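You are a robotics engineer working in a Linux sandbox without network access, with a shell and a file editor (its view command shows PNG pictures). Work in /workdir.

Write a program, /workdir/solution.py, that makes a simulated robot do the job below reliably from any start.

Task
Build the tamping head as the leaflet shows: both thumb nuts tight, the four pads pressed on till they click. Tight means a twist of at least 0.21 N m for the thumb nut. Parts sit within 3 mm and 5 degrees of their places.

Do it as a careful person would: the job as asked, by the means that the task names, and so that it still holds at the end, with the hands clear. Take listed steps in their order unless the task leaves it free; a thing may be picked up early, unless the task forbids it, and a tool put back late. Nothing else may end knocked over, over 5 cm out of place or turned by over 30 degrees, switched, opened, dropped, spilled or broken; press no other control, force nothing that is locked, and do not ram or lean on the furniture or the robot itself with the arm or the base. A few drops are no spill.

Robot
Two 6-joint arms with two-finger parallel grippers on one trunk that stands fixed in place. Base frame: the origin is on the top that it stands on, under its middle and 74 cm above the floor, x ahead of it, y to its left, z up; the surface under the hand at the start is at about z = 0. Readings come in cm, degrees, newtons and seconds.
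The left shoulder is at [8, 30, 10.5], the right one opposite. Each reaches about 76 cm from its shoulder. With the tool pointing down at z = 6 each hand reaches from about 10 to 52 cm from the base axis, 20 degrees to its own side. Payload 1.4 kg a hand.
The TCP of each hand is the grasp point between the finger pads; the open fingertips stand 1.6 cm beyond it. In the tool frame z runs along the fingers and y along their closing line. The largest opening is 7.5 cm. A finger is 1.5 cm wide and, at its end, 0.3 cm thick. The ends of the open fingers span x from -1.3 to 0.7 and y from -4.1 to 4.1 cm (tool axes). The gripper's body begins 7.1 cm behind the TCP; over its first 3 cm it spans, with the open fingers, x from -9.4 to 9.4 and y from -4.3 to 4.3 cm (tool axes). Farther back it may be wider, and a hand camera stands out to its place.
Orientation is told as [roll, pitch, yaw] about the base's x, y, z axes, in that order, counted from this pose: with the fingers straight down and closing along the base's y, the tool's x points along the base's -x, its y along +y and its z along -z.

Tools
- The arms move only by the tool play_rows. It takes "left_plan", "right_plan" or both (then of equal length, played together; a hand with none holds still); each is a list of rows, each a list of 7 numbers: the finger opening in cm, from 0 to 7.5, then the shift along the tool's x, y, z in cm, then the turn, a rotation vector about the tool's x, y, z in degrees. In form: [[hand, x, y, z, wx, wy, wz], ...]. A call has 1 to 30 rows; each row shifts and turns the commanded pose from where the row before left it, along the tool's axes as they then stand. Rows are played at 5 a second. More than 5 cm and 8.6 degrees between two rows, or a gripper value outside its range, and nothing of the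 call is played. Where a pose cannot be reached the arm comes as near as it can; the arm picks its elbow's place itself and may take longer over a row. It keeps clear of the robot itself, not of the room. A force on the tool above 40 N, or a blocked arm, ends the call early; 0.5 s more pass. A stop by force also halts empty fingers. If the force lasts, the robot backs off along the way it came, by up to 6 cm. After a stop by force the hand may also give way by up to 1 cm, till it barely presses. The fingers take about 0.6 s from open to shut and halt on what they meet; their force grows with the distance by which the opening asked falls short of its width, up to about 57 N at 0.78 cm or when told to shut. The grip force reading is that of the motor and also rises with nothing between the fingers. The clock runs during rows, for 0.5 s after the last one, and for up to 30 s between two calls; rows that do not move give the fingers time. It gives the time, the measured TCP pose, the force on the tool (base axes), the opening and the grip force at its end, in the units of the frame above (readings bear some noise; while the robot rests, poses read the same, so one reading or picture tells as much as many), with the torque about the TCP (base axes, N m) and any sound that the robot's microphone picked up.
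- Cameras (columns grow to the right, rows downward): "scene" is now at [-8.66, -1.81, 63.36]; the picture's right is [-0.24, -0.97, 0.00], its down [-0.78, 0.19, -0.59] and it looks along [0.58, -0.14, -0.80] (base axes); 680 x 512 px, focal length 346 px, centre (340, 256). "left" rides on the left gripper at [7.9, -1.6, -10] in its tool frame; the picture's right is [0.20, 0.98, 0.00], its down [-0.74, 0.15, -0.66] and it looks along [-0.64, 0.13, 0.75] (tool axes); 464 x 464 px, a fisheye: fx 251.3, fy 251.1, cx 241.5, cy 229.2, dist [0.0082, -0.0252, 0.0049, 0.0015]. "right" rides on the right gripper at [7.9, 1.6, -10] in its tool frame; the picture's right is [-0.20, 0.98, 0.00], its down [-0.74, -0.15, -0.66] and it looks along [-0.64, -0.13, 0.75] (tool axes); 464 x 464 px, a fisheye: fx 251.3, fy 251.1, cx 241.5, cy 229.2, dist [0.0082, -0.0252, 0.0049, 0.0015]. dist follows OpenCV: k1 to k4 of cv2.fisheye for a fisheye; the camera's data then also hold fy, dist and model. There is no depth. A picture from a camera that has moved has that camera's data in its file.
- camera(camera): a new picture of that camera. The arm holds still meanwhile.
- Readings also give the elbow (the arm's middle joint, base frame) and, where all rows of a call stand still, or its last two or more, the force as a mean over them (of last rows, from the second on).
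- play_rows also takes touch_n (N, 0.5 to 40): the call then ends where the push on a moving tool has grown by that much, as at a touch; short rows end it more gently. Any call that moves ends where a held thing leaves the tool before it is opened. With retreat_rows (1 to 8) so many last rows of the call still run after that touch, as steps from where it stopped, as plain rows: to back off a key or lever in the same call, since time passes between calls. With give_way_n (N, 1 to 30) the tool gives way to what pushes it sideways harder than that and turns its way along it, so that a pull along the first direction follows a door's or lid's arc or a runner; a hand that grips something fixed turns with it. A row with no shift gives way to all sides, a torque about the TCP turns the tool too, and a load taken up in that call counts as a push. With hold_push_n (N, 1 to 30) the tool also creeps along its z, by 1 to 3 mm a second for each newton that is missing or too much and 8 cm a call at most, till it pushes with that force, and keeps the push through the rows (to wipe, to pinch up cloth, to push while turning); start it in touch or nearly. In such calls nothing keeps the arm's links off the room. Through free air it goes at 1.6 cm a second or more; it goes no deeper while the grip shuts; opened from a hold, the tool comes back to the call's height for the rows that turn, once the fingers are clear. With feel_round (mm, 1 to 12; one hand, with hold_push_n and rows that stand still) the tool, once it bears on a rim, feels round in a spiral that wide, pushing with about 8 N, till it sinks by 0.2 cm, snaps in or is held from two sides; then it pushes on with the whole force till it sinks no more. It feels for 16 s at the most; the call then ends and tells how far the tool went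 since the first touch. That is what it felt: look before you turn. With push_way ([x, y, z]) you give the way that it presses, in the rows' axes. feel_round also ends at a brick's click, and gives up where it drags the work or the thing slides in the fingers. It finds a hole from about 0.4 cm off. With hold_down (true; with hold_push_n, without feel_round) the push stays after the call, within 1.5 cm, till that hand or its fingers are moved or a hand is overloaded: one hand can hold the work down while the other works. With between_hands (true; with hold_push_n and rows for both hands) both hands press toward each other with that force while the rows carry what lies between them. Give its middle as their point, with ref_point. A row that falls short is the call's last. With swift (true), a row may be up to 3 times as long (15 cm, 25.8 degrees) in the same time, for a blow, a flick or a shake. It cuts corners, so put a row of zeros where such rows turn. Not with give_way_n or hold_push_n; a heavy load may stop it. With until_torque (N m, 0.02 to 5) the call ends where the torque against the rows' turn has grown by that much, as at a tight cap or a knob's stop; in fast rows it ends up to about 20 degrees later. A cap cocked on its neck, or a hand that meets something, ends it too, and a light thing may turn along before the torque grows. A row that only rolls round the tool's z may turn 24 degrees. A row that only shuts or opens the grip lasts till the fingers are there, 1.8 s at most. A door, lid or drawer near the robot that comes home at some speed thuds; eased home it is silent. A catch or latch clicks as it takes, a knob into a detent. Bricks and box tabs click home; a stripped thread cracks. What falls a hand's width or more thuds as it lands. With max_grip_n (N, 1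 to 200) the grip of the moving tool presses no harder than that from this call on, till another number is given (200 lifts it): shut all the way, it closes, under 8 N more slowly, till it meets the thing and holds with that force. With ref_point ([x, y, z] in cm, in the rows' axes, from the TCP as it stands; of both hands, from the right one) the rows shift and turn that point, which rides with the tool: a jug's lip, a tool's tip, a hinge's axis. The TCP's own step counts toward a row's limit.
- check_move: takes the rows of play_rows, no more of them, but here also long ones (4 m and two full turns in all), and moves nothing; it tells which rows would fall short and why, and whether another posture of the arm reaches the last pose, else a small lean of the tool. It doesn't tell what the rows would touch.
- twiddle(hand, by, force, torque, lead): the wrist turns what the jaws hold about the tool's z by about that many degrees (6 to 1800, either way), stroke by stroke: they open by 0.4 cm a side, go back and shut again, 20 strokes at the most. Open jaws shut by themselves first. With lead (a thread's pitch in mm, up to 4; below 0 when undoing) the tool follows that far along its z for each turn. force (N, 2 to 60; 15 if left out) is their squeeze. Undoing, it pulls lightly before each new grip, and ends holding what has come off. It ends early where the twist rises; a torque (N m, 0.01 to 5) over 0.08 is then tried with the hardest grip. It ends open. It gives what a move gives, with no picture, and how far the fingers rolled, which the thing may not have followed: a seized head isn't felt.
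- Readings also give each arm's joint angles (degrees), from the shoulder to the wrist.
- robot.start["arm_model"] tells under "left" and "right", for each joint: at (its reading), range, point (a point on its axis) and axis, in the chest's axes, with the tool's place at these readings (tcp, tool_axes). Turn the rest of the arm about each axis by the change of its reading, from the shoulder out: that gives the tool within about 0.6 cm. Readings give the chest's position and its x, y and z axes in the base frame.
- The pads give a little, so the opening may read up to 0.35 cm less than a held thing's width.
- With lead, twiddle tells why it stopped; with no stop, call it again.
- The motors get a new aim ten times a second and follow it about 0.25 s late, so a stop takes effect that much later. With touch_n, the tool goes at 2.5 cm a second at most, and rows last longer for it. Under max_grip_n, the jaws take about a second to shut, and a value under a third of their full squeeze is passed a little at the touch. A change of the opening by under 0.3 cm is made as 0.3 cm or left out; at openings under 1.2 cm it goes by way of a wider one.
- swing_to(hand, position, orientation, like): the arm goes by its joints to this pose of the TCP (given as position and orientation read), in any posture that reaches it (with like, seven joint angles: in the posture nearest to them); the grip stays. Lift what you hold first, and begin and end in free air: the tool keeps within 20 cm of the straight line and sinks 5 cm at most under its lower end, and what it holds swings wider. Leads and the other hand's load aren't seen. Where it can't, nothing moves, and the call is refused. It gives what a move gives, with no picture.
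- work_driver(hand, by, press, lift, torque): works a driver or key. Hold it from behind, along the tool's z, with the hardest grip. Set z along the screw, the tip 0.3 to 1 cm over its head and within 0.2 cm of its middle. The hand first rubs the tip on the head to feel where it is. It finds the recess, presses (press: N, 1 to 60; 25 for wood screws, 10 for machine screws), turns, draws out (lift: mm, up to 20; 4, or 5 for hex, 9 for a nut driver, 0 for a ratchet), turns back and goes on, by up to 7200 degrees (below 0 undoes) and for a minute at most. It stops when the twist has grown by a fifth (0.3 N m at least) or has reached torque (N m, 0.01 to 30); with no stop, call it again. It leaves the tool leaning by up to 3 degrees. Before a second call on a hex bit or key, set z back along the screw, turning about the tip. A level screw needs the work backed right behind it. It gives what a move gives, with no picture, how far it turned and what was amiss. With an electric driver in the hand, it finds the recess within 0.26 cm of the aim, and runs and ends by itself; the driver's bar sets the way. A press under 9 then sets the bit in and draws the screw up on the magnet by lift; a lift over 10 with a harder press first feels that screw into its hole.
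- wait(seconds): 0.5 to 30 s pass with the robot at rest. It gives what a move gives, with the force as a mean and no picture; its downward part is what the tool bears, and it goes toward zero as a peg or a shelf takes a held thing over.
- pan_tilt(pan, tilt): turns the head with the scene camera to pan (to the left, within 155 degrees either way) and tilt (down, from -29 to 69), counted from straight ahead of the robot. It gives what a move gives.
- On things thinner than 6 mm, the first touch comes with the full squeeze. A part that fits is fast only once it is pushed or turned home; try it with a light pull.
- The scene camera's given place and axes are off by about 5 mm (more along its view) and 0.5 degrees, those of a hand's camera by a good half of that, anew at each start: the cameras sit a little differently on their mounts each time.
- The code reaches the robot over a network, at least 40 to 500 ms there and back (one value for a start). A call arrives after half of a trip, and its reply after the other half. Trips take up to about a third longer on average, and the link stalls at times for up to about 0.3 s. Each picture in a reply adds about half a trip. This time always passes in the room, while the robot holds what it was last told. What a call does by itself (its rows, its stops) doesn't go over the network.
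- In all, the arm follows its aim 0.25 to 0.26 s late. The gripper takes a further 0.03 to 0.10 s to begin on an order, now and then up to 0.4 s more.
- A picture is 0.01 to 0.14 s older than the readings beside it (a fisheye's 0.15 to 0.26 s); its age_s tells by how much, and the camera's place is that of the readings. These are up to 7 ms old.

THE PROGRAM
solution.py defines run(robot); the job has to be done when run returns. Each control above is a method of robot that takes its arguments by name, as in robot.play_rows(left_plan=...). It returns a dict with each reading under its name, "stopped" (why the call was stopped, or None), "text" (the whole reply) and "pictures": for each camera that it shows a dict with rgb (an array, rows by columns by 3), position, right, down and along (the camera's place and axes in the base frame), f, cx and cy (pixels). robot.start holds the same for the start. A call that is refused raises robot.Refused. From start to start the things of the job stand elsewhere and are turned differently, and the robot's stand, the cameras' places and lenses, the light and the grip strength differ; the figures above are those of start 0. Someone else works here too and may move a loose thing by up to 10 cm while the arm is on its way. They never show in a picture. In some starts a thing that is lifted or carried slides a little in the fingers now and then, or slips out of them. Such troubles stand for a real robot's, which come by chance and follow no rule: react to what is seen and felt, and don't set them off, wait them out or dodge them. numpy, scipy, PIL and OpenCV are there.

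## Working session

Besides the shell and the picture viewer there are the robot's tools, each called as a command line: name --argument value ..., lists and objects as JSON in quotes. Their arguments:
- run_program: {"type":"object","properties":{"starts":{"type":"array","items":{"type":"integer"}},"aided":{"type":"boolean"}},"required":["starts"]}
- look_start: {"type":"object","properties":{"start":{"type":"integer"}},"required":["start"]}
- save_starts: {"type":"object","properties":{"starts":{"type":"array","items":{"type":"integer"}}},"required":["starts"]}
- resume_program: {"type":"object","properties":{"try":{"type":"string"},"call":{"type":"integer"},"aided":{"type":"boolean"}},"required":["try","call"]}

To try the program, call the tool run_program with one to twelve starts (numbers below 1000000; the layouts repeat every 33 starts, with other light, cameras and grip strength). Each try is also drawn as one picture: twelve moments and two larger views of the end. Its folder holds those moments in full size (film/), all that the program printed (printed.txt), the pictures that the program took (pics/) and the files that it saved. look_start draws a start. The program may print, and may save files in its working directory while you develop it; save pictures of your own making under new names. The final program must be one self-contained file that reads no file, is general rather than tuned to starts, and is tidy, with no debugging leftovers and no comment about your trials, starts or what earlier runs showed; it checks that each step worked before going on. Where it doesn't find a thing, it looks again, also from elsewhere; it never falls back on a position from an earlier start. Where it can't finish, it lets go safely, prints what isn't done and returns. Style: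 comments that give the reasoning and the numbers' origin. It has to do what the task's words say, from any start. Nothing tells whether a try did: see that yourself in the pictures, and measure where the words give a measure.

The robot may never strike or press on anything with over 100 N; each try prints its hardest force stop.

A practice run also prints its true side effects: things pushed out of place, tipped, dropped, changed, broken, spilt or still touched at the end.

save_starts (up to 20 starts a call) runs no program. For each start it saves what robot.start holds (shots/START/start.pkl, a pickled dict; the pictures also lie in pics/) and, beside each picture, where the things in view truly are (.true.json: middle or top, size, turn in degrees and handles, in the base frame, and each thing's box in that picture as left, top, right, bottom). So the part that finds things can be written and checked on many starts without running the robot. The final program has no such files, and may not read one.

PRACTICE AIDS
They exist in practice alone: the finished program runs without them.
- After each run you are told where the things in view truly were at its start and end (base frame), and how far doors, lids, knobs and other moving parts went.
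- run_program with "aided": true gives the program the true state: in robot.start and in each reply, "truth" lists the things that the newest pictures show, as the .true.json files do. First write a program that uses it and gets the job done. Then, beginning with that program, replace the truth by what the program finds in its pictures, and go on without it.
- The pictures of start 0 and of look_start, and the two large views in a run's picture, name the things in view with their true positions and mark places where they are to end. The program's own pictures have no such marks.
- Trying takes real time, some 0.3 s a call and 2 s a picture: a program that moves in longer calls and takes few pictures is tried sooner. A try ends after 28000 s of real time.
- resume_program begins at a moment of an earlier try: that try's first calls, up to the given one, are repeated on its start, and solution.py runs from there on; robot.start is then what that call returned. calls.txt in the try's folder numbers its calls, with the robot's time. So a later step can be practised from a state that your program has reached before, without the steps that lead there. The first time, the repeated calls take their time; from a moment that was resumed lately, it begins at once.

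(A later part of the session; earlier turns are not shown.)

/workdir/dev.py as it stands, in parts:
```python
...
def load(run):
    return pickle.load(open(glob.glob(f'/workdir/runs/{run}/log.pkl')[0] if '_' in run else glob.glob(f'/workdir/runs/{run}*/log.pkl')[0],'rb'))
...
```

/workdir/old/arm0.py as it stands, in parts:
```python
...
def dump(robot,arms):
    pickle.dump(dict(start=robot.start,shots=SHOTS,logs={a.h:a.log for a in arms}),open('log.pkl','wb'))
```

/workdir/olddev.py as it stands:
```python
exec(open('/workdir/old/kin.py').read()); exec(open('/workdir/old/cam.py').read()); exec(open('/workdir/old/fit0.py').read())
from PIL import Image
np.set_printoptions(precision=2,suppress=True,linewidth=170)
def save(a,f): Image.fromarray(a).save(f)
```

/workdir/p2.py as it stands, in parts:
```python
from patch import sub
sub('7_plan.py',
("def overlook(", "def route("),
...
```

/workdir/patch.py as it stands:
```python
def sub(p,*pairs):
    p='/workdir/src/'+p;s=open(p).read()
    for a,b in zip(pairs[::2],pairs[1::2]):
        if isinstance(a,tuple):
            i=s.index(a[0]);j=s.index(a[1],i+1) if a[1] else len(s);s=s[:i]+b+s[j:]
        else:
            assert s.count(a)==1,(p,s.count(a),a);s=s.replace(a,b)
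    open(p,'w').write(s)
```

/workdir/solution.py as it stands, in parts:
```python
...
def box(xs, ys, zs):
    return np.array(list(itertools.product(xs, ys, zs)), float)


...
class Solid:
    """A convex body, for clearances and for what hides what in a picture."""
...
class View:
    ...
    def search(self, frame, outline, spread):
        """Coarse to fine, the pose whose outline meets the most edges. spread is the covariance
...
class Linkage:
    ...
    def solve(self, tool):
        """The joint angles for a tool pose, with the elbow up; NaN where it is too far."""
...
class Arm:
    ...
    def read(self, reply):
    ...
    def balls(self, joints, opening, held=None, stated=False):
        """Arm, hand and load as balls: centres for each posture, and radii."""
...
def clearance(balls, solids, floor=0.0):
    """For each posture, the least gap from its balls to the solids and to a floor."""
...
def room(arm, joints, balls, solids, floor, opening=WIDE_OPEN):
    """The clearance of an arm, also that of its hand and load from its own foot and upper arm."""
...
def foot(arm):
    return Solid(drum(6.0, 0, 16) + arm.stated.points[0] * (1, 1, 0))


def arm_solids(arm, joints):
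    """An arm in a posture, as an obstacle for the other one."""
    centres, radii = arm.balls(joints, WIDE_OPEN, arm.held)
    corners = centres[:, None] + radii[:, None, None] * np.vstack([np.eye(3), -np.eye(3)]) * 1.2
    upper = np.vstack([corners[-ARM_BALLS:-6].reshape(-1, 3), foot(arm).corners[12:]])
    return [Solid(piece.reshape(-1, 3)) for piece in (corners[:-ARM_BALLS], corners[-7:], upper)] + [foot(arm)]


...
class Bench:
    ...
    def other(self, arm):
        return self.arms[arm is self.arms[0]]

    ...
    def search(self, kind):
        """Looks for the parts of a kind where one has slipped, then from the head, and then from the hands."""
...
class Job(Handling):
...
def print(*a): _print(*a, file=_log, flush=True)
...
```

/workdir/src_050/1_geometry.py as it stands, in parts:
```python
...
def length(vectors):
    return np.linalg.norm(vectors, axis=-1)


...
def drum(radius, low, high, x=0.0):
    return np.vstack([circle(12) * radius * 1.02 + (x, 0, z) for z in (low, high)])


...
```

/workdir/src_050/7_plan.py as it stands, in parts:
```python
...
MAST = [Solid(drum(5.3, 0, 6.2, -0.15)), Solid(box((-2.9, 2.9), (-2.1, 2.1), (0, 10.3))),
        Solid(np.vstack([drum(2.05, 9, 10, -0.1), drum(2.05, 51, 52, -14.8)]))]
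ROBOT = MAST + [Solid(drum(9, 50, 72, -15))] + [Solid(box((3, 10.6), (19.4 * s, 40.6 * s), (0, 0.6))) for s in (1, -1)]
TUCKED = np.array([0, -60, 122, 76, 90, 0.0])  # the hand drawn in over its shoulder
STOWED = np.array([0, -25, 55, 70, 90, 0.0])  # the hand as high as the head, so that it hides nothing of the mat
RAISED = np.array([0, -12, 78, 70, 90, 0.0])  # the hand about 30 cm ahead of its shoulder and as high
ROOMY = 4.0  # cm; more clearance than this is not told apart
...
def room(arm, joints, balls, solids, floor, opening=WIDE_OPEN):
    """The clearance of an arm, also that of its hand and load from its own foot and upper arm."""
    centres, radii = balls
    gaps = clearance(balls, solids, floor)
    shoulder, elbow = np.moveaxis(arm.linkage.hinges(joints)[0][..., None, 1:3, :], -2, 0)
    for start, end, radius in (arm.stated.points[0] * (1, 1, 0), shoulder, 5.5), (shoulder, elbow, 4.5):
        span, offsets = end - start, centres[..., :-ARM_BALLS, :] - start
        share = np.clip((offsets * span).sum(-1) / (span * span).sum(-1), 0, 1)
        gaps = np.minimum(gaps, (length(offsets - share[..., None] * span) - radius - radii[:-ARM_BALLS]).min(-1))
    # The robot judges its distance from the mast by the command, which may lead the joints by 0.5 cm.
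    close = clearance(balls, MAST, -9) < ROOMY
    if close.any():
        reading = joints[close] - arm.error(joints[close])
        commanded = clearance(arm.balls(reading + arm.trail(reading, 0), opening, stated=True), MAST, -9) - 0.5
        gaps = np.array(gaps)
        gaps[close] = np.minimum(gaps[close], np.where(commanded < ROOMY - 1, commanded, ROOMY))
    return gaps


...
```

run_program --starts '[221,305]' --aided true

```text
start 221: the program ran to its end; ended at 83 s after 450 calls; force stops 0; side effects: none; picture: runs/051_start221/film.png
truly, at the start (base frame, cm): air manifold middle [31.1, 6.6, 5.0], turned -136.0 degrees; cylinder barrel middle [46.8, 32.8, 2.5], turned 16.0 degrees; piston rod middle [47.2, 0.8, 3.8], turned 99.0 degrees; cylinder barrel middle [64.3, 38.1, 2.5], turned 179.0 degrees; piston rod middle [45.5, 8.2, 3.8], turned 40.0 degrees; cylinder barrel middle [56.9, 32.6, 2.5], turned 114.0 degrees; piston rod middle [65.3, 19.4, 3.8], turned -89.0 degrees; cylinder barrel middle [24.8, 28.0, 2.5], turned -168.0 degrees; piston rod middle [42.7, -2.6, 3.8], turned -25.0 degrees; guide plate middle [24.9, 14.6, 0.6], turned 43.0 degrees; tamping pad middle [-0.6, -17.5, 1.3], turned -170.0 degrees; tamping pad middle [9.1, 12.9, 1.3], turned 141.0 degrees; tamping pad middle [26.6, -10.7, 1.3], turned -37.0 degrees; tamping pad middle [32.6, -5.4, 1.3], turned 7.0 degrees; thumb nut middle [12.5, -8.1, 0.9], turned 115.0 degrees; thumb nut middle [19.4, -13.6, 0.9], turned 163.0 degrees
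truly, at the end (base frame, cm): air manifold middle [31.1, 6.6, 5.0], turned -136.0 degrees; cylinder barrel middle [46.8, 32.8, 2.5], turned 16.0 degrees; piston rod middle [47.2, 0.8, 3.8], turned 99.0 degrees; cylinder barrel middle [64.3, 38.1, 2.5], turned 179.0 degrees; piston rod middle [45.5, 8.2, 3.8], turned 40.0 degrees; cylinder barrel middle [56.9, 32.6, 2.5], turned 114.0 degrees; piston rod middle [65.3, 19.4, 3.8], turned -89.0 degrees; cylinder barrel middle [24.8, 28.0, 2.5], turned -168.0 degrees; piston rod middle [42.7, -2.6, 3.8], turned -25.0 degrees; guide plate middle [24.9, 14.6, 0.6], turned 43.0 degrees; tamping pad middle [-0.6, -17.5, 1.3], turned -170.0 degrees; tamping pad middle [9.1, 12.9, 1.3], turned 141.0 degrees; tamping pad middle [26.6, -10.7, 1.3], turned -37.0 degrees; tamping pad middle [32.6, -5.4, 1.3], turned 7.0 degrees; thumb nut middle [12.5, -8.1, 0.9], turned 115.0 degrees; thumb nut middle [19.4, -13.6, 0.9], turned 163.0 degrees
ok last [] troubles 0 real 126

start 305: the program ran to its end; ended at 138 s after 450 calls; force stops 0; side effects: none; picture: runs/051_start305/film.png
truly, at the start (base frame, cm): air manifold middle [38.2, 14.6, 5.0], turned -134.0 degrees; cylinder barrel middle [37.0, -2.0, 2.5], turned -105.0 degrees; piston rod middle [52.2, 35.5, 3.8], turned -55.0 degrees; piston rod middle [47.1, 11.6, 3.8], turned 86.0 degrees; cylinder barrel middle [43.5, 31.8, 2.5], turned 165.0 degrees; piston rod middle [56.8, 39.2, 3.8], turned 167.0 degrees; cylinder barrel middle [36.1, 43.2, 2.5], turned 65.0 degrees; piston rod middle [53.1, 12.7, 3.8], turned 137.0 degrees; guide plate middle [26.7, 19.5, 0.6], turned -148.0 degrees; tamping pad middle [19.7, -14.4, 1.3],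 turned 58.0 degrees; tamping pad middle [21.3, 0.0, 1.3], turned 37.0 degrees; tamping pad middle [7.0, -15.3, 1.3], turned -41.0 degrees; tamping pad middle [26.1, -21.0, 1.3], turned 178.0 degrees; thumb nut middle [25.4, -9.3, 0.9], turned 102.0 degrees; thumb nut middle [16.0, -7.7, 0.9], turned -137.0 degrees; piston seals carton middle [26.9, -46.7, 4.0], turned -139.0 degrees
truly, at the end (base frame, cm): air manifold middle [38.2, 14.6, 5.0], turned -134.0 degrees; cylinder barrel middle [37.0, -2.0, 2.5], turned -105.0 degrees; piston rod middle [52.2, 35.5, 3.8], turned -55.0 degrees; cylinder barrel middle [57.3, 46.6, 2.5], turned -20.0 degrees; piston rod middle [47.1, 11.6, 3.8], turned 86.0 degrees; cylinder barrel middle [43.5, 31.8, 2.5], turned 165.0 degrees; piston rod middle [56.8, 39.2, 3.8], turned 167.0 degrees; cylinder barrel middle [36.1, 43.2, 2.5], turned 65.0 degrees; piston rod middle [53.1, 12.7, 3.8], turned 137.0 degrees; guide plate middle [26.7, 19.5, 0.6], turned -148.0 degrees; tamping pad middle [19.7, -14.4, 1.3], turned 58.0 degrees; tamping pad middle [21.3, 0.0, 1.3], turned 37.0 degrees; tamping pad middle [7.0, -15.3, 1.3], turned -41.0 degrees; tamping pad middle [26.1, -21.0, 1.3], turned 178.0 degrees; thumb nut middle [25.4, -9.3, 0.9], turned 102.0 degrees; thumb nut middle [16.0, -7.7, 0.9], turned -137.0 degrees
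ok last [] troubles 0 real 160
```

```bash
cd /workdir && cp final_050.py solution.py; head -12 runs/051_start221/log.txt | cut -c1-330; cat > q.py <<'EOF'
exec(open('dev.py').read())
import re
class R: pass
D=[]
for run in ('051_start221','051_start305'):
    L=load(run); r=R(); r.start=L['start']; job=Job(r)
    for p in L['probes']:
        arm=job.arms[p['side']=='right']; o=job.other(arm)
        m=re.search(r'\(row (\d+): ([^;]*)',p['text'])
        k=int(m.group(1))-1 if m else 30
        if k<15 or (m and 'body' not in m.group(2)):
            D.append(None); 
            if k>=15: print(m.group(2))
            continue
        J=arm.stated.solve(p['tools'][[k-1,min(k,29)]]); B=arm.balls(J,7.5,stated=True)
        D.append((k<30,B,clearance(B,arm_solids(o,p['other'])[:3],-9),room(arm,J,B,[],-9),clearance(B,[foot(o)],-9),p['side'],J))
print(len(D),sum(d is None for d in D)); D=[d for d in D if d]; print(sum(d[0] for d in D))
pickle.dump(D,open('probe2.pkl','wb'))
def gaps(x0,x1,y0,h):
    S=[Solid(box((x0,x1),(y0*s,40*s),(-5,h))) for s in (1,-1)]
    return np.array([clearance(d[1],S,-9) for d in D])
hit=np.array([d[0] for d in D]); rest=np.array([np.minimum(np.minimum(d[2],d[3]),d[4]) for d in D])
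for par in [(3,10.6,19.4,.6),(3,10.6,19.4,6.7),(3,10.6,20,6.7),(2.4,10.6,20,6.7),(2.4,9.6,20,6.7),(2.4,9.6,19.6,6.7),(2.2,9.8,19.6,7)]:
    g=gaps(*par); a=np.minimum(g,rest)
    print(par,'free pct',np.percentile(g[:,0],[0,2,10]),'hit pct',np.percentile(a[hit,1],[50,90,98,100]))
EOF
python q.py
```

```text
right hand would fall short: row 22, 23, 24, 25, 26, 27, 28, 29, 30 (row 22: the arm would meet the robot's body; short by 0.6 cm and 0.0 degrees; no clear posture reaches the last pose from here)
   single 14 every row is in reach 0.1
   single 30 right hand would fall short: row 1 (row 1: joint 4 at its end (1 is at the shoulder); short by 54.4 cm and 68.0 degrees; no clear posture reaches the last pose from here) 0.1
right hand would fall short: row 25, 26, 27, 28, 29, 30 (row 25: the arm would meet the robot's body; short by 0.6 cm and 0.0 degrees; no clear posture reaches the last pose from here; it does with the tool turned by [-11.0, 9.0, 5.0] degrees about the base axes)
   single 14 every row is in reach 0.1
   single 30 right hand would fall short: row 1 (row 1: the arm would meet the robot's body; short by 7.5 cm and 14.0 degrees; no clear posture reaches the last pose from here; it does with the tool turned by [-11.0, 9.0, 5.0] degrees about the base axes) 0.1
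right hand would fall short: row 28, 29, 30 (row 28: the arm would meet the other arm; short by 0.7 cm and 0.0 degrees; no clear posture reaches the last pose from here; it does with the tool turned by [14.0, -2.0, -5.0] degrees about the base axes)
   single 14 every row is in reach 0.1
   single 30 right hand would fall short: row 1 (row 1: the arm would meet the other arm; short by 1.3 cm and 3.0 degrees; no clear posture reaches the last pose from here; it does with the tool turned by [14.0, -2.0, -5.0] degrees about the base axes) 0.1
every row is in reach
   single 14 right hand would fall short: row 1 (row 1: joint 4 at its end (1 is at the shoulder); short by 34.4 cm and 77.0 degrees; another posture of the arm reaches the last pose) 0.1
   single 30 right hand would fall short: row 1 (row 1: joint 4 at its end (1 is at the shoulder); short by 31.2 cm and 72.0 degrees; another posture of the arm reaches the last pose) 0.1
the arm would meet the other arm
the arm would meet the other arm
the arm would meet the other arm
the arm would meet the other arm
the arm would meet the other arm
the arm would meet the other arm
the arm would meet the other arm
the arm would meet the other arm
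the arm would meet the other arm
the arm would meet the other arm
the arm would meet the other arm
the arm would meet the other arm
the arm would meet the other arm
the arm would meet the other arm
the arm would meet the other arm
the arm would meet the other arm
the arm would meet the other arm
the arm would meet the other arm
the arm would meet the other arm
the arm would meet the other arm
the arm would meet the other arm
the arm would meet the other arm
the arm would meet the other arm
the arm would meet the other arm
the arm would meet the other arm
the arm would meet the other arm
the arm would meet the other arm
the arm would meet the other arm
the arm would meet the other arm
the arm would meet the other arm
the arm would meet the other arm
the arm would meet the other arm
the arm would meet the other arm
the arm would meet the other arm
the arm would meet the other arm
the arm would meet the other arm
the arm would meet the other arm
the arm would meet the other arm
the arm would meet the other arm
the arm would meet the other arm
the arm would meet the other arm
the arm would meet the other arm
the arm would meet the other arm
the arm would meet the other arm
the arm would meet the other arm
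the arm would meet the other arm
the arm would meet the other arm
the arm would meet the other arm
the arm would meet the other arm
the arm would meet the other arm
the arm would meet the other arm
the arm would meet the other arm
800 52
605
(3, 10.6, 19.4, 0.6) free pct [-0.85 -0.15  0.56] hit pct [-0.63  1.    2.32  3.09]
(3, 10.6, 19.4, 6.7) free pct [-3.04 -1.3  -0.97] hit pct [-1.05 -0.24  0.24  0.61]
(3, 10.6, 20, 6.7) free pct [-3.04 -1.09 -0.76] hit pct [-0.95 -0.01  0.45  1.21]
(2.4, 10.6, 20, 6.7) free pct [-3.04 -1.09 -0.76] hit pct [-0.95 -0.11  0.4   1.21]
(2.4, 9.6, 20, 6.7) free pct [-2.04 -0.67 -0.47] hit pct [-0.77 -0.06  0.41  1.21]
(2.4, 9.6, 19.6, 6.7) free pct [-2.04 -0.77 -0.56] hit pct [-0.84 -0.18  0.23  0.81]
(2.2, 9.8, 19.6, 7) free pct [-2.24 -0.96 -0.75] hit pct [-0.92 -0.27  0.22  0.81]
```

```bash
cd /workdir && cat > q2.py <<'EOF'
exec(open('dev.py').read())
import re
from scipy.optimize import minimize
D=pickle.load(open('probe2.pkl','rb'))
hit=np.array([d[0] for d in D]); rest=np.array([np.minimum(np.minimum(d[2],d[3]),d[4]) for d in D])
C=np.array([d[1][0] for d in D]); rad=D[0][1][1]
def gaps(x0,x1,y0,h,arg=False):
    q=np.stack([np.maximum(x0-C[...,0],C[...,0]-x1),y0-abs(C[...,1]),C[...,2]-h],-1)
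    d=length(np.maximum(q,0))+np.minimum(q.max(-1),0)-rad
    return d.argmin(-1) if arg else d.min(-1)
use=hit&(rest[:,1]>0.5); print(use.sum())
def f(p):
    g=gaps(*p); return np.minimum(np.maximum(-g[:,0],0),.6).__pow__(2).sum()+np.minimum(np.maximum(g[use,1],0),.6).__pow__(2).sum()
r=minimize(f,(2.4,9.6,20,6.7),method='Nelder-Mead'); print(r.x,r.fun)
for p in r.x,(2.4,9.6,19.8,6.7),(2.3,9.7,19.6,6.8):
    g=gaps(*p); print(p,np.percentile(g[:,0],[0,1,2,10]),np.percentile(g[use,1],[50,90,98,100]))
a=gaps(*p,True)
for i in np.argsort(-g[:,1]*use)[:8]: print(g[i],rest[i],a[i,1],C[i,1,a[i,1]],D[i][5],D[i][6][1])
class R: pass
G=[]
for run in ('051_start221','051_start305'):
    L=load(run); r=R(); r.start=L['start']; job=Job(r)
    for p in L['probes']:
        arm=job.arms[p['side']=='right']; o=job.other(arm)
        m=re.search(r'\(row (\d+): ([^;]*)',p['text'])
        if m and 'other' in m.group(2) and int(m.group(1))>15:
            k=int(m.group(1))-1; J=arm.stated.solve(p['tools'][[k-1,k]]); B=arm.balls(J,7.5,stated=True)
            G.append([clearance(B,arm_solids(o,p['other']),-9)[1],clearance(B,[foot(o)],-9)[1]])
print(np.percentile(G,[0,50,90,100],axis=0).T)
EOF
python q2.py; sed -n '/^class Solid/,/^def hidden/p' src/1_geometry.py; cat dry.py | head -50
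```

```text
166
[ 2.77  9.1  19.41  5.42] 13.29414708887597
[ 2.77  9.1  19.41  5.42] [-1.53 -0.41 -0.33 -0.02] [-0.15  0.44  0.83  7.27]
(2.4, 9.6, 19.8, 6.7) [-2.04 -0.78 -0.72 -0.48] [-0.45  0.2   0.69  6.81]
(2.3, 9.7, 19.6, 6.8) [-2.14 -0.95 -0.84 -0.63] [-0.59  0.    0.47  6.69]
[7.42 6.69] [0.84 0.6 ] 41 [-5.15 27.04  8.  ] left [155.35 -19.47 137.83  61.65  90.   -26.77]
[1.3  0.81] [2.24 1.9 ] 2 [  6.1  -18.59   3.9 ] left [ 84.36  21.76 102.31  16.05  86.51  -4.16]
[0.63 0.6 ] [0.91 0.68] 13 [ 7.05 18.68  7.02] left [ 99.37 -22.81 134.95  67.86  90.    12.44]
[0.57 0.47] [2.68 2.35] 13 [ 6.66 18.8   6.96] left [ 90.33 -20.71 133.79  66.91  90.    33.01]
[0.93 0.47] [2.07 1.78] 34 [ 7.02 18.34  7.2 ] right [ 81.81  31.36  88.42  31.07  82.55 -13.1 ]
[0.49 0.4 ] [3.05 2.99] 17 [  7.65 -18.86   6.9 ] right [ 90.92 -21.45 134.39  67.06  90.    22.86]
[0.33 0.33] [2.49 2.33] 3 [ 8.4  19.07  4.79] left [ 85.25  -0.82 126.98  71.83  98.9  -25.49]
[0.55 0.32] [4. 4.] 1 [ 7.38 19.08  3.88] right [ 75.07  28.35  96.94  43.44  62.01 113.  ]
[[-2.26 -0.44  0.51  0.91]
 [-2.02 -0.2   0.51  0.91]]
class Solid:
    """A convex body, for clearances and for what hides what in a picture."""

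    def __init__(self, corners, planes=None):
        self.corners = np.asarray(corners, float)
        if planes is None:
            planes = np.unique(ConvexHull(self.corners).equations.round(5), axis=0)
        self.planes = planes

    def at(self, frame):
        return Solid(carry(frame, self.corners), self.planes @ inv(frame))

    def distance(self, points):
        """Negative inside; beside a corner it errs on the small side."""
        return (points @ self.planes[:, :3].T + self.planes[:, 3]).max(-1)

    def hides(self, eye, points, margin):
        """Whether the body, grown by margin, lies between the eye and each point."""
        start = self.planes[:, :3] @ eye + self.planes[:, 3] - margin
        rate = (points - eye) @ self.planes[:, :3].T + 1e-12
        cut = -start / rate
        enter = np.where(rate < 0, cut, 0).max(1)
        leave = np.where(rate > 0, cut, 1).min(1)
        return np.maximum(enter, 0) < np.minimum(leave, 1)


def hidden(solids, eye, points, margin=0.1):
"""dry run of the planner on true layouts with a perfect robot: python dry.py 0 1 2"""
from dev import *
import sys,traceback
import dev
G=vars(dev)
G.update(BAND=np.zeros(6),BAND_GROWTH=0,SAG=np.zeros(6),SLACK=np.zeros(6),mark=lambda *a:0,traceback=traceback)
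for k in PARTS: k.weight=0
OUT=[];G['print']=lambda *a:OUT.append(' '.join(str(x) for x in a))
FURN=pickle.load(open('furn2.pkl','rb'))
def play(self,commands,**o):
    job=self.job;path=[self.command]
    for c in commands: path+=list(np.linspace(path[-1],np.clip(c,*self.linkage.limits),int(abs(c-path[-1]).max()/2)+2)[1:])
    job.rows+=len(commands);self.command=self.reading=path[-1]
    self.gap=self.opening or (self.held.kind.width if self.held else job.target.width)-.12
    J=np.array(path)+self.errors[:6];ign=job.part if not self.held else None
    if self.opening>0 or self.held:
        solids=[so for t in job.loose if t is not job.part for so in t.solids()]+ROBOT+[so for t in job.furniture for so in t.solids()]+arm_solids(job.other(self),job.other(self).joints)
        g=clearance(self.balls(J,self.gap,self.held),solids,-9).min()
        if g<-.05: OUT.append('HIT %.2f %s'%(g,[f.name for f in traceback.extract_stack()[-7:-1]]))
    self.clicked=True;self.reply={'text':'click','stopped':None,self.side+'_wrist_torque':[0,0,.5],self.side+'_contact_force':0,self.side+'_gripper_force':0};job.robot.n+=1;return 'until_torque' not in o
Arm.play=play;Arm.anchor=lambda s:0
Arm.steady=lambda s,c,free=True,**o:s.play(c)
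SeeingArm.look=lambda s:None;SeeingArm.sight_fingers=lambda s,v:True
Bench.sight_work=lambda s,a,v:a.manifold;Bench.refine=lambda *a:True;Bench.look_around=lambda *a:[]
Handling.sight_held=lambda *a:True;Handling.aim=lambda s,a:a.manifold;Job.inspect=lambda *a:True
_pick=Handling.pick
def pick(s,a,p,l): s.target=p.kind;s.part=p;return _pick(s,a,p,l)
Handling.pick=pick
def survey(s):
    for a in s.arms: s.park(a,None)
    if s.arms[0].manifold is not None: return
    T,F=FURN[s.s];K={k.name:k for k,_ in CUES};s.furniture=[Thing(K[k],f) for k,f in F];T=[Thing(K[k],f) for k,f in T]
    for a in s.arms: a.manifold=[t for t in T if t.kind is MANIFOLD][0].frame
    s.loose=[t for t in T if t.kind is not MANIFOLD]
Bench.survey=survey
def go(s,seed=0):
    OUT.clear();r=Fake();r.start=S(s);r.n=0;job=Job(r);job.s=s;job.rows=0;job.part=None;t=time.time();rng=np.random.default_rng(s+100*seed)
    for a in job.arms: a.job=job;a.errors[:6]=rng.normal(0,[.35,.4,.4,2.2,1.2,2.5]);a.linkage=a.stated.moved(a.footing(a.errors))
    end='ok'
    try:
        job.persist(job.get_ready)
        for kind in (BARREL,ROD,PLATE,NUT): job.fit_all(kind)
        job.target=NUT
        for n in job.fitted[-2:]:
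            n.frame[2,3]=PLATE_TOP;job.persist(job.screw,n)
        job.fit_all(PAD)
        job.withdraw()
    except Trouble as e: end='FAIL '+str(e)
    open('v/dry%d.txt'%s,'w').write('\n'.join(OUT))
    pl=[l.split() for l in OUT if l.startswith('plan')];co=[float([x for x in l if x[0].isdigit()][0]) for l in pl]
```

```bash
cd /workdir && python - <<'EOF'
from patch import sub
sub('7_plan.py',
"""ROBOT = MAST + [Solid(drum(9, 50, 72, -15))] + [Solid(box((3, 10.6), (19.4 * s, 40.6 * s), (0, 0.6))) for s in (1, -1)]
""",
"""ROBOT = MAST + [Solid(drum(9, 50, 72, -15))] + [Solid(box((3, 10.6), (19.4 * s, 40.6 * s), (0, 0.6))) for s in (1, -1)]
# As check_move tells, it also keeps out of the air over those plates, up to the height of the first joint.
KEEP_OUT = MAST + [Solid(box((2.7, 9.3), (19.6 * s, 40.4 * s), (0, 6.5))) for s in (1, -1)]
""",
"""    # The robot judges its distance from the mast by the command, which may lead the joints by 0.5 cm.
    close = clearance(balls, MAST, -9) < ROOMY""",
"""    # The robot judges its distance from its body by the command, which may lead the joints by 0.5 cm.
    close = clearance(balls, KEEP_OUT, -9) < ROOMY""",
"opening, stated=True), MAST, -9) - 0.5", "opening, stated=True), KEEP_OUT, -9) - 0.5")
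EOF
sed -n 50,80p dry.py; sed -n 40,80p dev.py | grep -n "Fake\|def S"; python - <<'EOF'
import json,glob
for s in (23,56,89,122,155,188):
    try:
        T={tuple(t['centre']) for c in ('scene','left','right') for t in json.load(open(f'/workdir/shots/{s}/pics/000_{c}.true.json'))['things'] if t['name']=='tamping pad'}
        print(s,sorted(T))
    except Exception as e: pass
EOF
ls runs | grep -E "start(23|56|89|122|155|188)$"
```

```text
    pl=[l.split() for l in OUT if l.startswith('plan')];co=[float([x for x in l if x[0].isdigit()][0]) for l in pl]
    sys.stdout.write('%d %s plans %d max %.0f strokes %s rows %d %.0fs %s\n'%(s,end,len(pl),max(co+[0]),[l.split()[3] for l in OUT if l.startswith('stroke')],job.rows,time.time()-t,list(dict.fromkeys(l[:55].split(' ~')[0] for l in OUT if l.startswith(('HIT','Trying'))))[:3]));sys.stdout.flush()
    return job
if __name__=='__main__':
    for s in sys.argv[1:]: go(*map(int,s.split(':')))
23 [(-0.6, -17.5, 1.3), (9.1, 12.9, 1.3), (26.6, -10.7, 1.3), (32.6, -5.4, 1.3)]
039_start56
```

```bash
cd /workdir && grep -n "Fake\|^def S" dev.py olddev.py | head; (timeout 500 python dry.py 23:0 8:0 25:0 16:0 > v/d1.txt 2>&1 & timeout 500 python dry.py 23:1 23:2 17:0 24:0 > v/d2.txt 2>&1; wait); cat v/d1.txt v/d2.txt | tail -30; grep "plan pad" v/dry23.txt v/dry8.txt
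```

```text
dev.py:96:class Fake: pass
dev.py:99:    m=load(folder)['marks'][name];r=Fake();r.start=m['start'];job=Job(r);K={k.name:k for k,_ in CUES};T=lambda t:t and Thing(K[t[0]],*t[1:])
23 ok plans 15 max 11 strokes ['216', '152'] rows 2808 108s []
8 FAIL no barrel is to be seen plans 3 max 0 strokes [] rows 9844 54s []
25 ok plans 16 max 9 strokes ['216', '136'] rows 2984 101s ["HIT -0.90 ['pick', 'pick', 'rise', 'glide', 'follow', '"]
16 ok plans 15 max 10 strokes ['216', '216'] rows 2566 49s []
23 ok plans 16 max 29 strokes ['216', '184'] rows 2699 99s []
23 ok plans 15 max 13 strokes ['216', '152'] rows 2664 90s []
17 ok plans 16 max 30 strokes ['192', '152'] rows 2748 94s []
24 ok plans 17 max 7 strokes ['176', '144'] rows 2985 73s []
v/dry23.txt:plan pad 0.2 left [ 26.6 -10.7] 0 10 3.0
v/dry23.txt:plan pad 0.4 right [32.6 -5.4] 0 10 9.0
v/dry23.txt:plan pad 2.6 left [ 9.1 12.9] 0 -10 -9.0
v/dry23.txt:plan pad 12.6 left [ -0.6 -17.5] 0 20 -3.0
```

```bash
cd /workdir && sed -n '/^class Kind/,$p' src/2_parts.py; sed -n '/^def rod_outline/,/^def /p' src/2_parts.py; sed -n '/^CUES/,$p' src/3b_spot.py
```

```text
class Kind:
    """bodies: its convex pieces. balls: a cover of it (x, y, z, radius) for when it is carried.
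    width and grip: how wide it is between the fingers, and how high above its foot they pinch it.
    weight: in newtons. symmetry: after how many degrees of yaw it looks the same; 0 if it is round.
    give: by how much, at most, a grip reads short of its width.
    tilts and fallen: how far its axis may be from the upright once it has fallen over, and its outline then."""

    def __init__(self, name, outline, bodies, balls=(), width=None, grip=None, weight=None, symmetry=0, give=0.5,
                 tilts=(), fallen=None):
        self.name, self.outline, self.balls, self.symmetry = name, outline, np.array(balls), symmetry
        self.width, self.grip, self.weight, self.give = width, grip, weight, give
        self.tilts, self.fallen = (0, *tilts), fallen
        self.solids, self.corners = [Solid(corners) for corners in bodies], np.vstack(bodies)
        self.top = self.corners[:, 2].max()

    def resting(self, tilt, yaw, site):
        """The frame in which it rests on the mat with its middle over a site. Its y axis is level."""
        turn = turns(Z, yaw) @ turns(Y, tilt)
        lowest = (self.corners @ turns(Y, tilt)[2]).min()
        return pose(turn, (site - turn[..., 2] * self.top / 2) * (1, 1, 0) - lowest * Z)

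    def fills(self, gap):
        """Whether shut fingers that are this far apart have such a part between them."""
        return -self.give < gap - self.width < 0.25


MANIFOLD = Kind('manifold', manifold_outline,
                [box((-15.5, 15.5), (-2.8, 2.8), (0, DECK)), box((-9.7, 9.7), (-3.4, 3.4), (0, 1.7))]
                + [drum(0.4, DECK, STUD_TOP, x) for x in STUDS], symmetry=180)
BARREL = Kind('barrel', barrel_outline, [drum(1.6, 0, 5.0)], column(1.8, (1.3, 2.5, 3.7)), 3.2, 3.2, 0.4,
              tilts=[90], fallen=barrel_outline)
ROD = Kind('piston rod', rod_outline, [drum(1.25, 0, 1.5), drum(0.6, 1.5, 7.6)],
           column(1.3, [0.9]) + column(0.7, (2.5, 4, 5.5, 7)), 1.2, 6.1, 0.7, tilts=[96], fallen=fallen_rod_outline)
PLATE = Kind('guide plate', plate_outline, [box((-15.5, 15.5), (-2.2, 2.2), (0, 1.2))],
             np.c_[box(np.linspace(-15, 15, 21), (-1.6, 1.6), [0.6]), np.full(42, 0.8)], 4.4, 1.1, 4.2, 180)
NUT = Kind('thumb nut', nut_outline, [drum(1.5, 0.65, 1.7), drum(0.8, 0, 0.65)], column(1.5, [1.2]), 3.0, 1.35, 0.6,
           tilts=[90, 47, 180], fallen=fallen_nut_outline)
PAD = Kind('pad', pad_outline, [drum(2.1, 1.1, 2.5), drum(1.2, 0, 1.1)], column(2.1, [1.8]), 4.2, 1.7, 0.3,
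           give=1.5, tilts=[90, 45, 180], fallen=fallen_pad_outline)

# Things to keep clear of, with a margin for how roughly they are found. The leaflet's frame lies in
# the middle of its front edge; it leans back along y by 30 degrees, and the wall stands 22 cm behind that edge.
HOLDER = Kind('piston holder', holder_outline, [box((-9.5, 9.5), (-2.3, 2.3), (0, 1.7))],
              np.c_[box(np.linspace(-8, 8, 9), (-1, 1), [0.8]), np.full(18, 1.3)], symmetry=180)
CARTON = Kind('carton', None, [box((-9.5, 9.5), (-7.5, 7.5), (0, 9))], symmetry=180)
LEAFLET = Kind('leaflet', leaflet_outline,
               [np.vstack([box((-21.4, 21.4), (-0.8, 21), [0]), box((-21.4, 21.4), (14.5, 18), [27.5])]),
                box((-150, 150), (20, 60), (0, 150))], symmetry=360)


class Thing:
    def __init__(self, kind, frame, doubt=1.0):
        self.kind, self.frame, self.doubt = kind, frame, doubt  # doubt: how far off it may stand, one deviation

    @property
    def place(self):
        return self.frame[:3, 3]

    @property
    def site(self):
        """The point of the mat under its middle."""
        return carry(self.frame, self.kind.top / 2 * Z) * (1, 1, 0)

    @property
    def tilt(self):
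        """The nearest of the tilts at which it can rest."""
        actual = np.degrees(np.arccos(np.clip(self.frame[2, 2], -1, 1)))
        return min(self.kind.tilts, key=lambda tilt: abs(tilt - actual))

    @property
    def outline(self):
        return self.kind.fallen if self.tilt else self.kind.outline

    def solids(self, parent=np.eye(4)):
        return [solid.at(parent @ self.frame) for solid in self.kind.solids]


def joint_outline(things):
    """The outline of several things, without the edges that they hide from each other."""
    solids = [thing.solids() for thing in things]

    def outline(eye):
        tables = []
        for thing, own in zip(things, solids):
            own_outline = mouth_outline if thing.kind is BARREL else thing.kind.outline
            edges = own_outline(carry(inv(thing.frame), eye))
            turn = thing.frame[:3, :3].T
            edges = np.c_[carry(thing.frame, edges[:, :3]), edges[:, 3:6] @ turn, edges[:, 6:9] @ turn, edges[:, 9:]]
            others = [solid for group in solids if group is not own for solid in group]
            tables.append(edges[~hidden(others, eye, edges[:, :3])])
        return np.vstack(tables)
    return outline

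def rod_outline(eye):
    piston = ring(1.21, 1.5, STEEL)
    shank = Solid(drum(0.6, 1.5, 7.6))  # it mirrors its surroundings and shows no edge of its own
    return np.vstack([piston[~shank.hides(eye, piston[:, :3], 0.05)], near(ring(1.26, 0.6, ORANGE), eye),
                      tip_outline(eye)])


def plate_outline(eye):
CUES = {
    (LEAFLET, 0): [('paper', patch(20, 0, 1, 0.5), 0.9), ('paper', patch(20, 0, 12, 6.6), 0.6),
                   ('paper', patch(20, 0, 22, 12.5), 0.6), ('print', patch(19, 4, 8, 4.3), 0.12),
                   ('mat', patch(21, 0, 0, -1), 0.75), ('mat', ends(22.5, 1.5, 1) + Y, 0.7)],
    (CARTON, 0): [('card', patch(7.5, 5, 8), 0.9)],
    (MANIFOLD, 0): [('light', patch(15, 2.5, DECK), 0.9), ('mat', sides(15, 5, 1.5), 0.7),
                    ('mat', ends(17, 2, 1.5), 0.6)],
    (PLATE, 0): [('black', sides(15, 1.5, 1.2), 0.9), ('mat', sides(15, 3.5, 0.6), 0.8),
                 ('mat', ends(16.5, 1.5, 0.6), 0.7),
                 ('brass', np.vstack([disc(1.05, 1.2, 0.6) + (x, 0, 0) for x in PORTS]), 0.3)],
    (HOLDER, 0): [('black', patch(9, 1.5, 1.6), 0.9), ('mat', sides(9, 3.5, 0.8), 0.8),
                  ('mat', ends(10.5, 1.5, 0.8), 0.8)],
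    (PAD, 0): [('white', disc(1.8, 2.5), 0.95), ('mat', disc(3.4, 1.8, 2.8), 0.75)],
    (BARREL, 0): [('blue', disc(1.5, 0.7), 0.7), ('blue', disc(1.5, 4.5), 0.7), ('mat', disc(3.1, 0, 2.5), 0.55),
                  ('mat', disc(3.1, 5, 2.5), 0.4)],
    (NUT, 0): [('brass', disc(1.3, 1.6, 0.4), 0.8), ('mat', disc(2.8, 1.2, 2.2), 0.75)],
    (ROD, 0): [('red', disc(1.5, 0.7, 0.9), 0.2), ('light', disc(1.1, 1.5), 0.45), ('mat', disc(2.8, 0.8, 2.2), 0.7),
               ('light', disc(0.6, 7.5), 0.4)],
    (BARREL, 90): [('blue', patch(2, 1, 2), 0.8), ('mat', sides(2, 3.5, 1.6), 0.7), ('mat', ends(4.5, 1, 1.6), 0.6)],
    (ROD, 96): [('red', patch(0, 1, 1.6) - 3 * X, 0.5), ('light', patch(2.5, 0, 0.9) + X, 0.75),
                ('mat', sides(2.5, 2, 0.8) + X, 0.75)],
}


def spot(view, kinds, middle, reach):
    """Things of these kinds within reach of a place, each with a score of up to about 1, the best first."""
    steps = np.arange(-reach, reach, CELL)
    grid = np.stack(np.meshgrid(middle[0] + steps, middle[1] + steps, 0, indexing='ij'), -1)[:, :, 0]
    shades, found = hues(view.image), []
    rows, columns = view.image.shape[:2]
    coarse = np.stack(np.meshgrid(np.arange(1.5, columns, 4), np.arange(1.5, rows, 4)), -1)
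    covered = hidden(view.blockers, view.eye, view.on_level(coarse.reshape(-1, 2), 0)).reshape(coarse.shape[:2])
    covered = cv2.resize(covered.astype(np.uint8), (columns, rows), interpolation=cv2.INTER_NEAREST) > 0
    for hue, shade in shades.items():  # what is hidden may well be mat, and counts half for the rest
        shade[covered] = 1 if hue == 'mat' else shade[covered] / 2

    def from_above(hue, z):
        pixels = view.pixels(grid + (0, 0, z)).astype(np.float32)
        return cv2.remap(shades[hue], pixels[..., 0], pixels[..., 1], cv2.INTER_LINEAR)

    for (kind, tilt), cues in CUES.items():
        if kind not in kinds:
            continue
        maps = [from_above(hue, points[0, 2]) for hue, points, _ in cues]
        yaws = np.arange(0, 360, 10) if tilt else np.arange(0, max(kind.symmetry, 1), 4)
        # An upright part may look like a fallen one, and is the likelier.
        scores = np.full((len(yaws), len(steps), len(steps)), 0.65 if tilt else 1, np.float32)
        for score, yaw in zip(scores, yaws):
            for shade, (_, points, share) in zip(maps, cues):
                cells = np.round(points @ turns(Z, yaw).T / CELL).astype(int)[:, :2]
                half = abs(cells).max(0)
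                kernel = np.zeros(2 * half + 1, np.float32)
                np.add.at(kernel, tuple((cells + half).T), 1 / len(cells) / share)
                met = cv2.filter2D(shade, -1, kernel, borderType=cv2.BORDER_CONSTANT)
                score *= np.interp(met, (0.4, 1, 1.5), (0, 1, 1.05))
        best = scores.max(0)
        for i, j in np.argwhere((best > 0.3) & (best == cv2.dilate(best, np.ones((9, 9))))):
            found.append((best[i, j], Thing(kind, kind.resting(tilt, yaws[scores[:, i, j].argmax()], grid[i, j]))))
    # A fitted part looks like one on the mat behind it.
    found = [(score, thing) for score, thing in found
             if thing.kind.symmetry or not hidden(view.blockers, view.eye, [thing.site + thing.kind.top * Z], 0)]
    return sorted(found, key=lambda entry: -entry[0])


def clash(one, other):
    """Whether two things stand in each other's place."""
    if one.kind is other.kind and length(one.site - other.site) < 3.5:  # parts stand 5 cm apart or more
        return True
    return any(solid.distance(b.site + Z / 2) < 1 for a, b in ((one, other), (other, one)) for solid in a.solids())
```

```bash
cd /workdir && ls runs/050_start220/pics | grep -v scene | grep png | tr '\n' ' '; python - <<'EOF'
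import cv2,glob,numpy as np
F=sorted(f for f in glob.glob('/workdir/runs/050_start220/pics/*.png') if 'scene' not in f)[-3:]
cv2.imwrite('/workdir/v/q.png',np.hstack([cv2.imread(f) for f in F])); print(F)
EOF
cat e9.py
```

```text
000_left.png 000_right.png 040_left.png 044_left.png 048_left.png 052_left.png 055_left.png 057_left.png 060_left.png 065_right.png 069_right.png 073_right.png 075_right.png 077_right.png 080_right.png 082_right.png 085_right.png 088_right.png 090_right.png 098_right.png 103_right.png 105_right.png 111_right.png 113_right.png 116_right.png 118_right.png 122_right.png 125_right.png 127_right.png 133_right.png 135_right.png 138_right.png 142_right.png 144_right.png 147_right.png 150_right.png 157_right.png 162_right.png 164_right.png 172_right.png 175_right.png 178_right.png 181_right.png 186_right.png 191_right.png 195_right.png 207_right.png 210_right.png 213_right.png 215_right.png 221_right.png 225_right.png 227_right.png 238_right.png 240_right.png 243_right.png 245_right.png 250_right.png 259_left.png 265_right.png 268_right.png 271_right.png 274_right.png 279_right.png 281_right.png 290_right.png 293_right.png 296_right.png 299_right.png 301_right.png 308_right.png 314_right.png 316_right.png 329_right.png 332_left.png 359_left.png 386_left.png 413_left.png 440_left.png 467_left.png 493_left.png 519_left.png 545_left.png 571_left.png 597_left.png 623_left.png ['/workdir/runs/050_start220/pics/571_left.png', '/workdir/runs/050_start220/pics/597_left.png', '/workdir/runs/050_start220/pics/623_left.png']
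# drops one part of each kind on purpose (tilted, in place), or turns it over; then the real job goes on
whole = main
_pick = Handling.pick
TODO = {}
def drop(job, arm, part, rng):
    kind = part.kind; opts = []
    sites = [part.site + d for d in [0 * X] + list(3 * circle(6))] + [s.site for s in job.spots(kind, 12)]
    yaw0 = rng.uniform(0, 360)
    for k, site in enumerate(sites):
        for turn in range(0, 360, 30):
            frame = kind.resting(50, yaw0 + turn, site); frame[2, 3] += .5
            if clearance((carry(frame, kind.balls[:, :3]), kind.balls[:, 3]), job.fixtures(arm), -9) < 1.5: continue
            tools = frame @ spins(kind) @ inv(arm.held.frame); tools = tools[abs(tools[:, 2, 1]) < .1]
            if not len(tools): continue
            c = effort(arm, tools, LIFT, wide(kind), job.fixtures(arm), False, True)
            opts.append((min(c.min(), 99) / 3 + (k > 0) + 4 * (k > 6) + turn / 200, tools[c.argmin()], site))
    c, tool, site = min(opts, key=lambda o: o[0]); print('TEST drop', kind.name, '%.1f' % c, site, job.robot.n)
    if c > 30: return
    job.make_room(arm, arm.linkage.solve(tool))
    job.travel(arm, arm.linkage.above(tool, LIFT)); arm.glide(tool, .5)
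    arm.set_opening(WIDE_OPEN); job.rise(arm, 3)
    raise Trouble('TEST drop')
def pick(job, arm, part, lean):
    _pick(job, arm, part, lean)
    if TODO.get(part.kind) == 'drop':
        TODO[part.kind] = None; drop(job, arm, part, RNG)
Handling.pick = pick
def flip(job, kind):
    part = None
    for tilt in 90, 180:
        parts = [part] if part else job.parts(kind)
        targets = [(a, job.picking(a, s).min(1), s) for s in job.spots(kind, 150 if tilt == 90 else 60, tilt) for a in job.ready_arms()]
        c, arm, part, lean, spot = job.cheapest(parts, targets); print('TEST flip', kind.name, tilt, '%.1f' % c, arm.side, LEANS[lean], spot.site, job.robot.n)
        if c == np.inf: break
        _pick(job, arm, part, lean); job.set_down(arm, spot); part = job.loose[-1]
        job.visit(part.site); print('TEST rests', part.tilt, part in job.loose)
        if part not in job.loose: break
    job.mislaid = True
_fit_all = Job.fit_all
def fit_all(job, kind):
    if any(p.site[0] > 77 for p in job.parts(BARREL)): TODO.clear()
    if TODO.get(kind) == 'flip':
        TODO[kind] = None
        try: flip(job, kind)
        except Trouble as t: print('TEST flip failed', t); job.recover(); job.mislaid = True
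    _fit_all(job, kind)
Job.fit_all = fit_all
def main(robot):
    global RNG
    RNG = np.random.default_rng(int(abs(robot.start['left_position'][0]) * 1000))
    TODO.update({BARREL: 'drop', ROD: 'drop', NUT: RNG.choice(['drop', 'flip']), PAD: RNG.choice(['drop', 'flip'])})
    print('TEST', list(TODO.values()))
    whole(robot)
```

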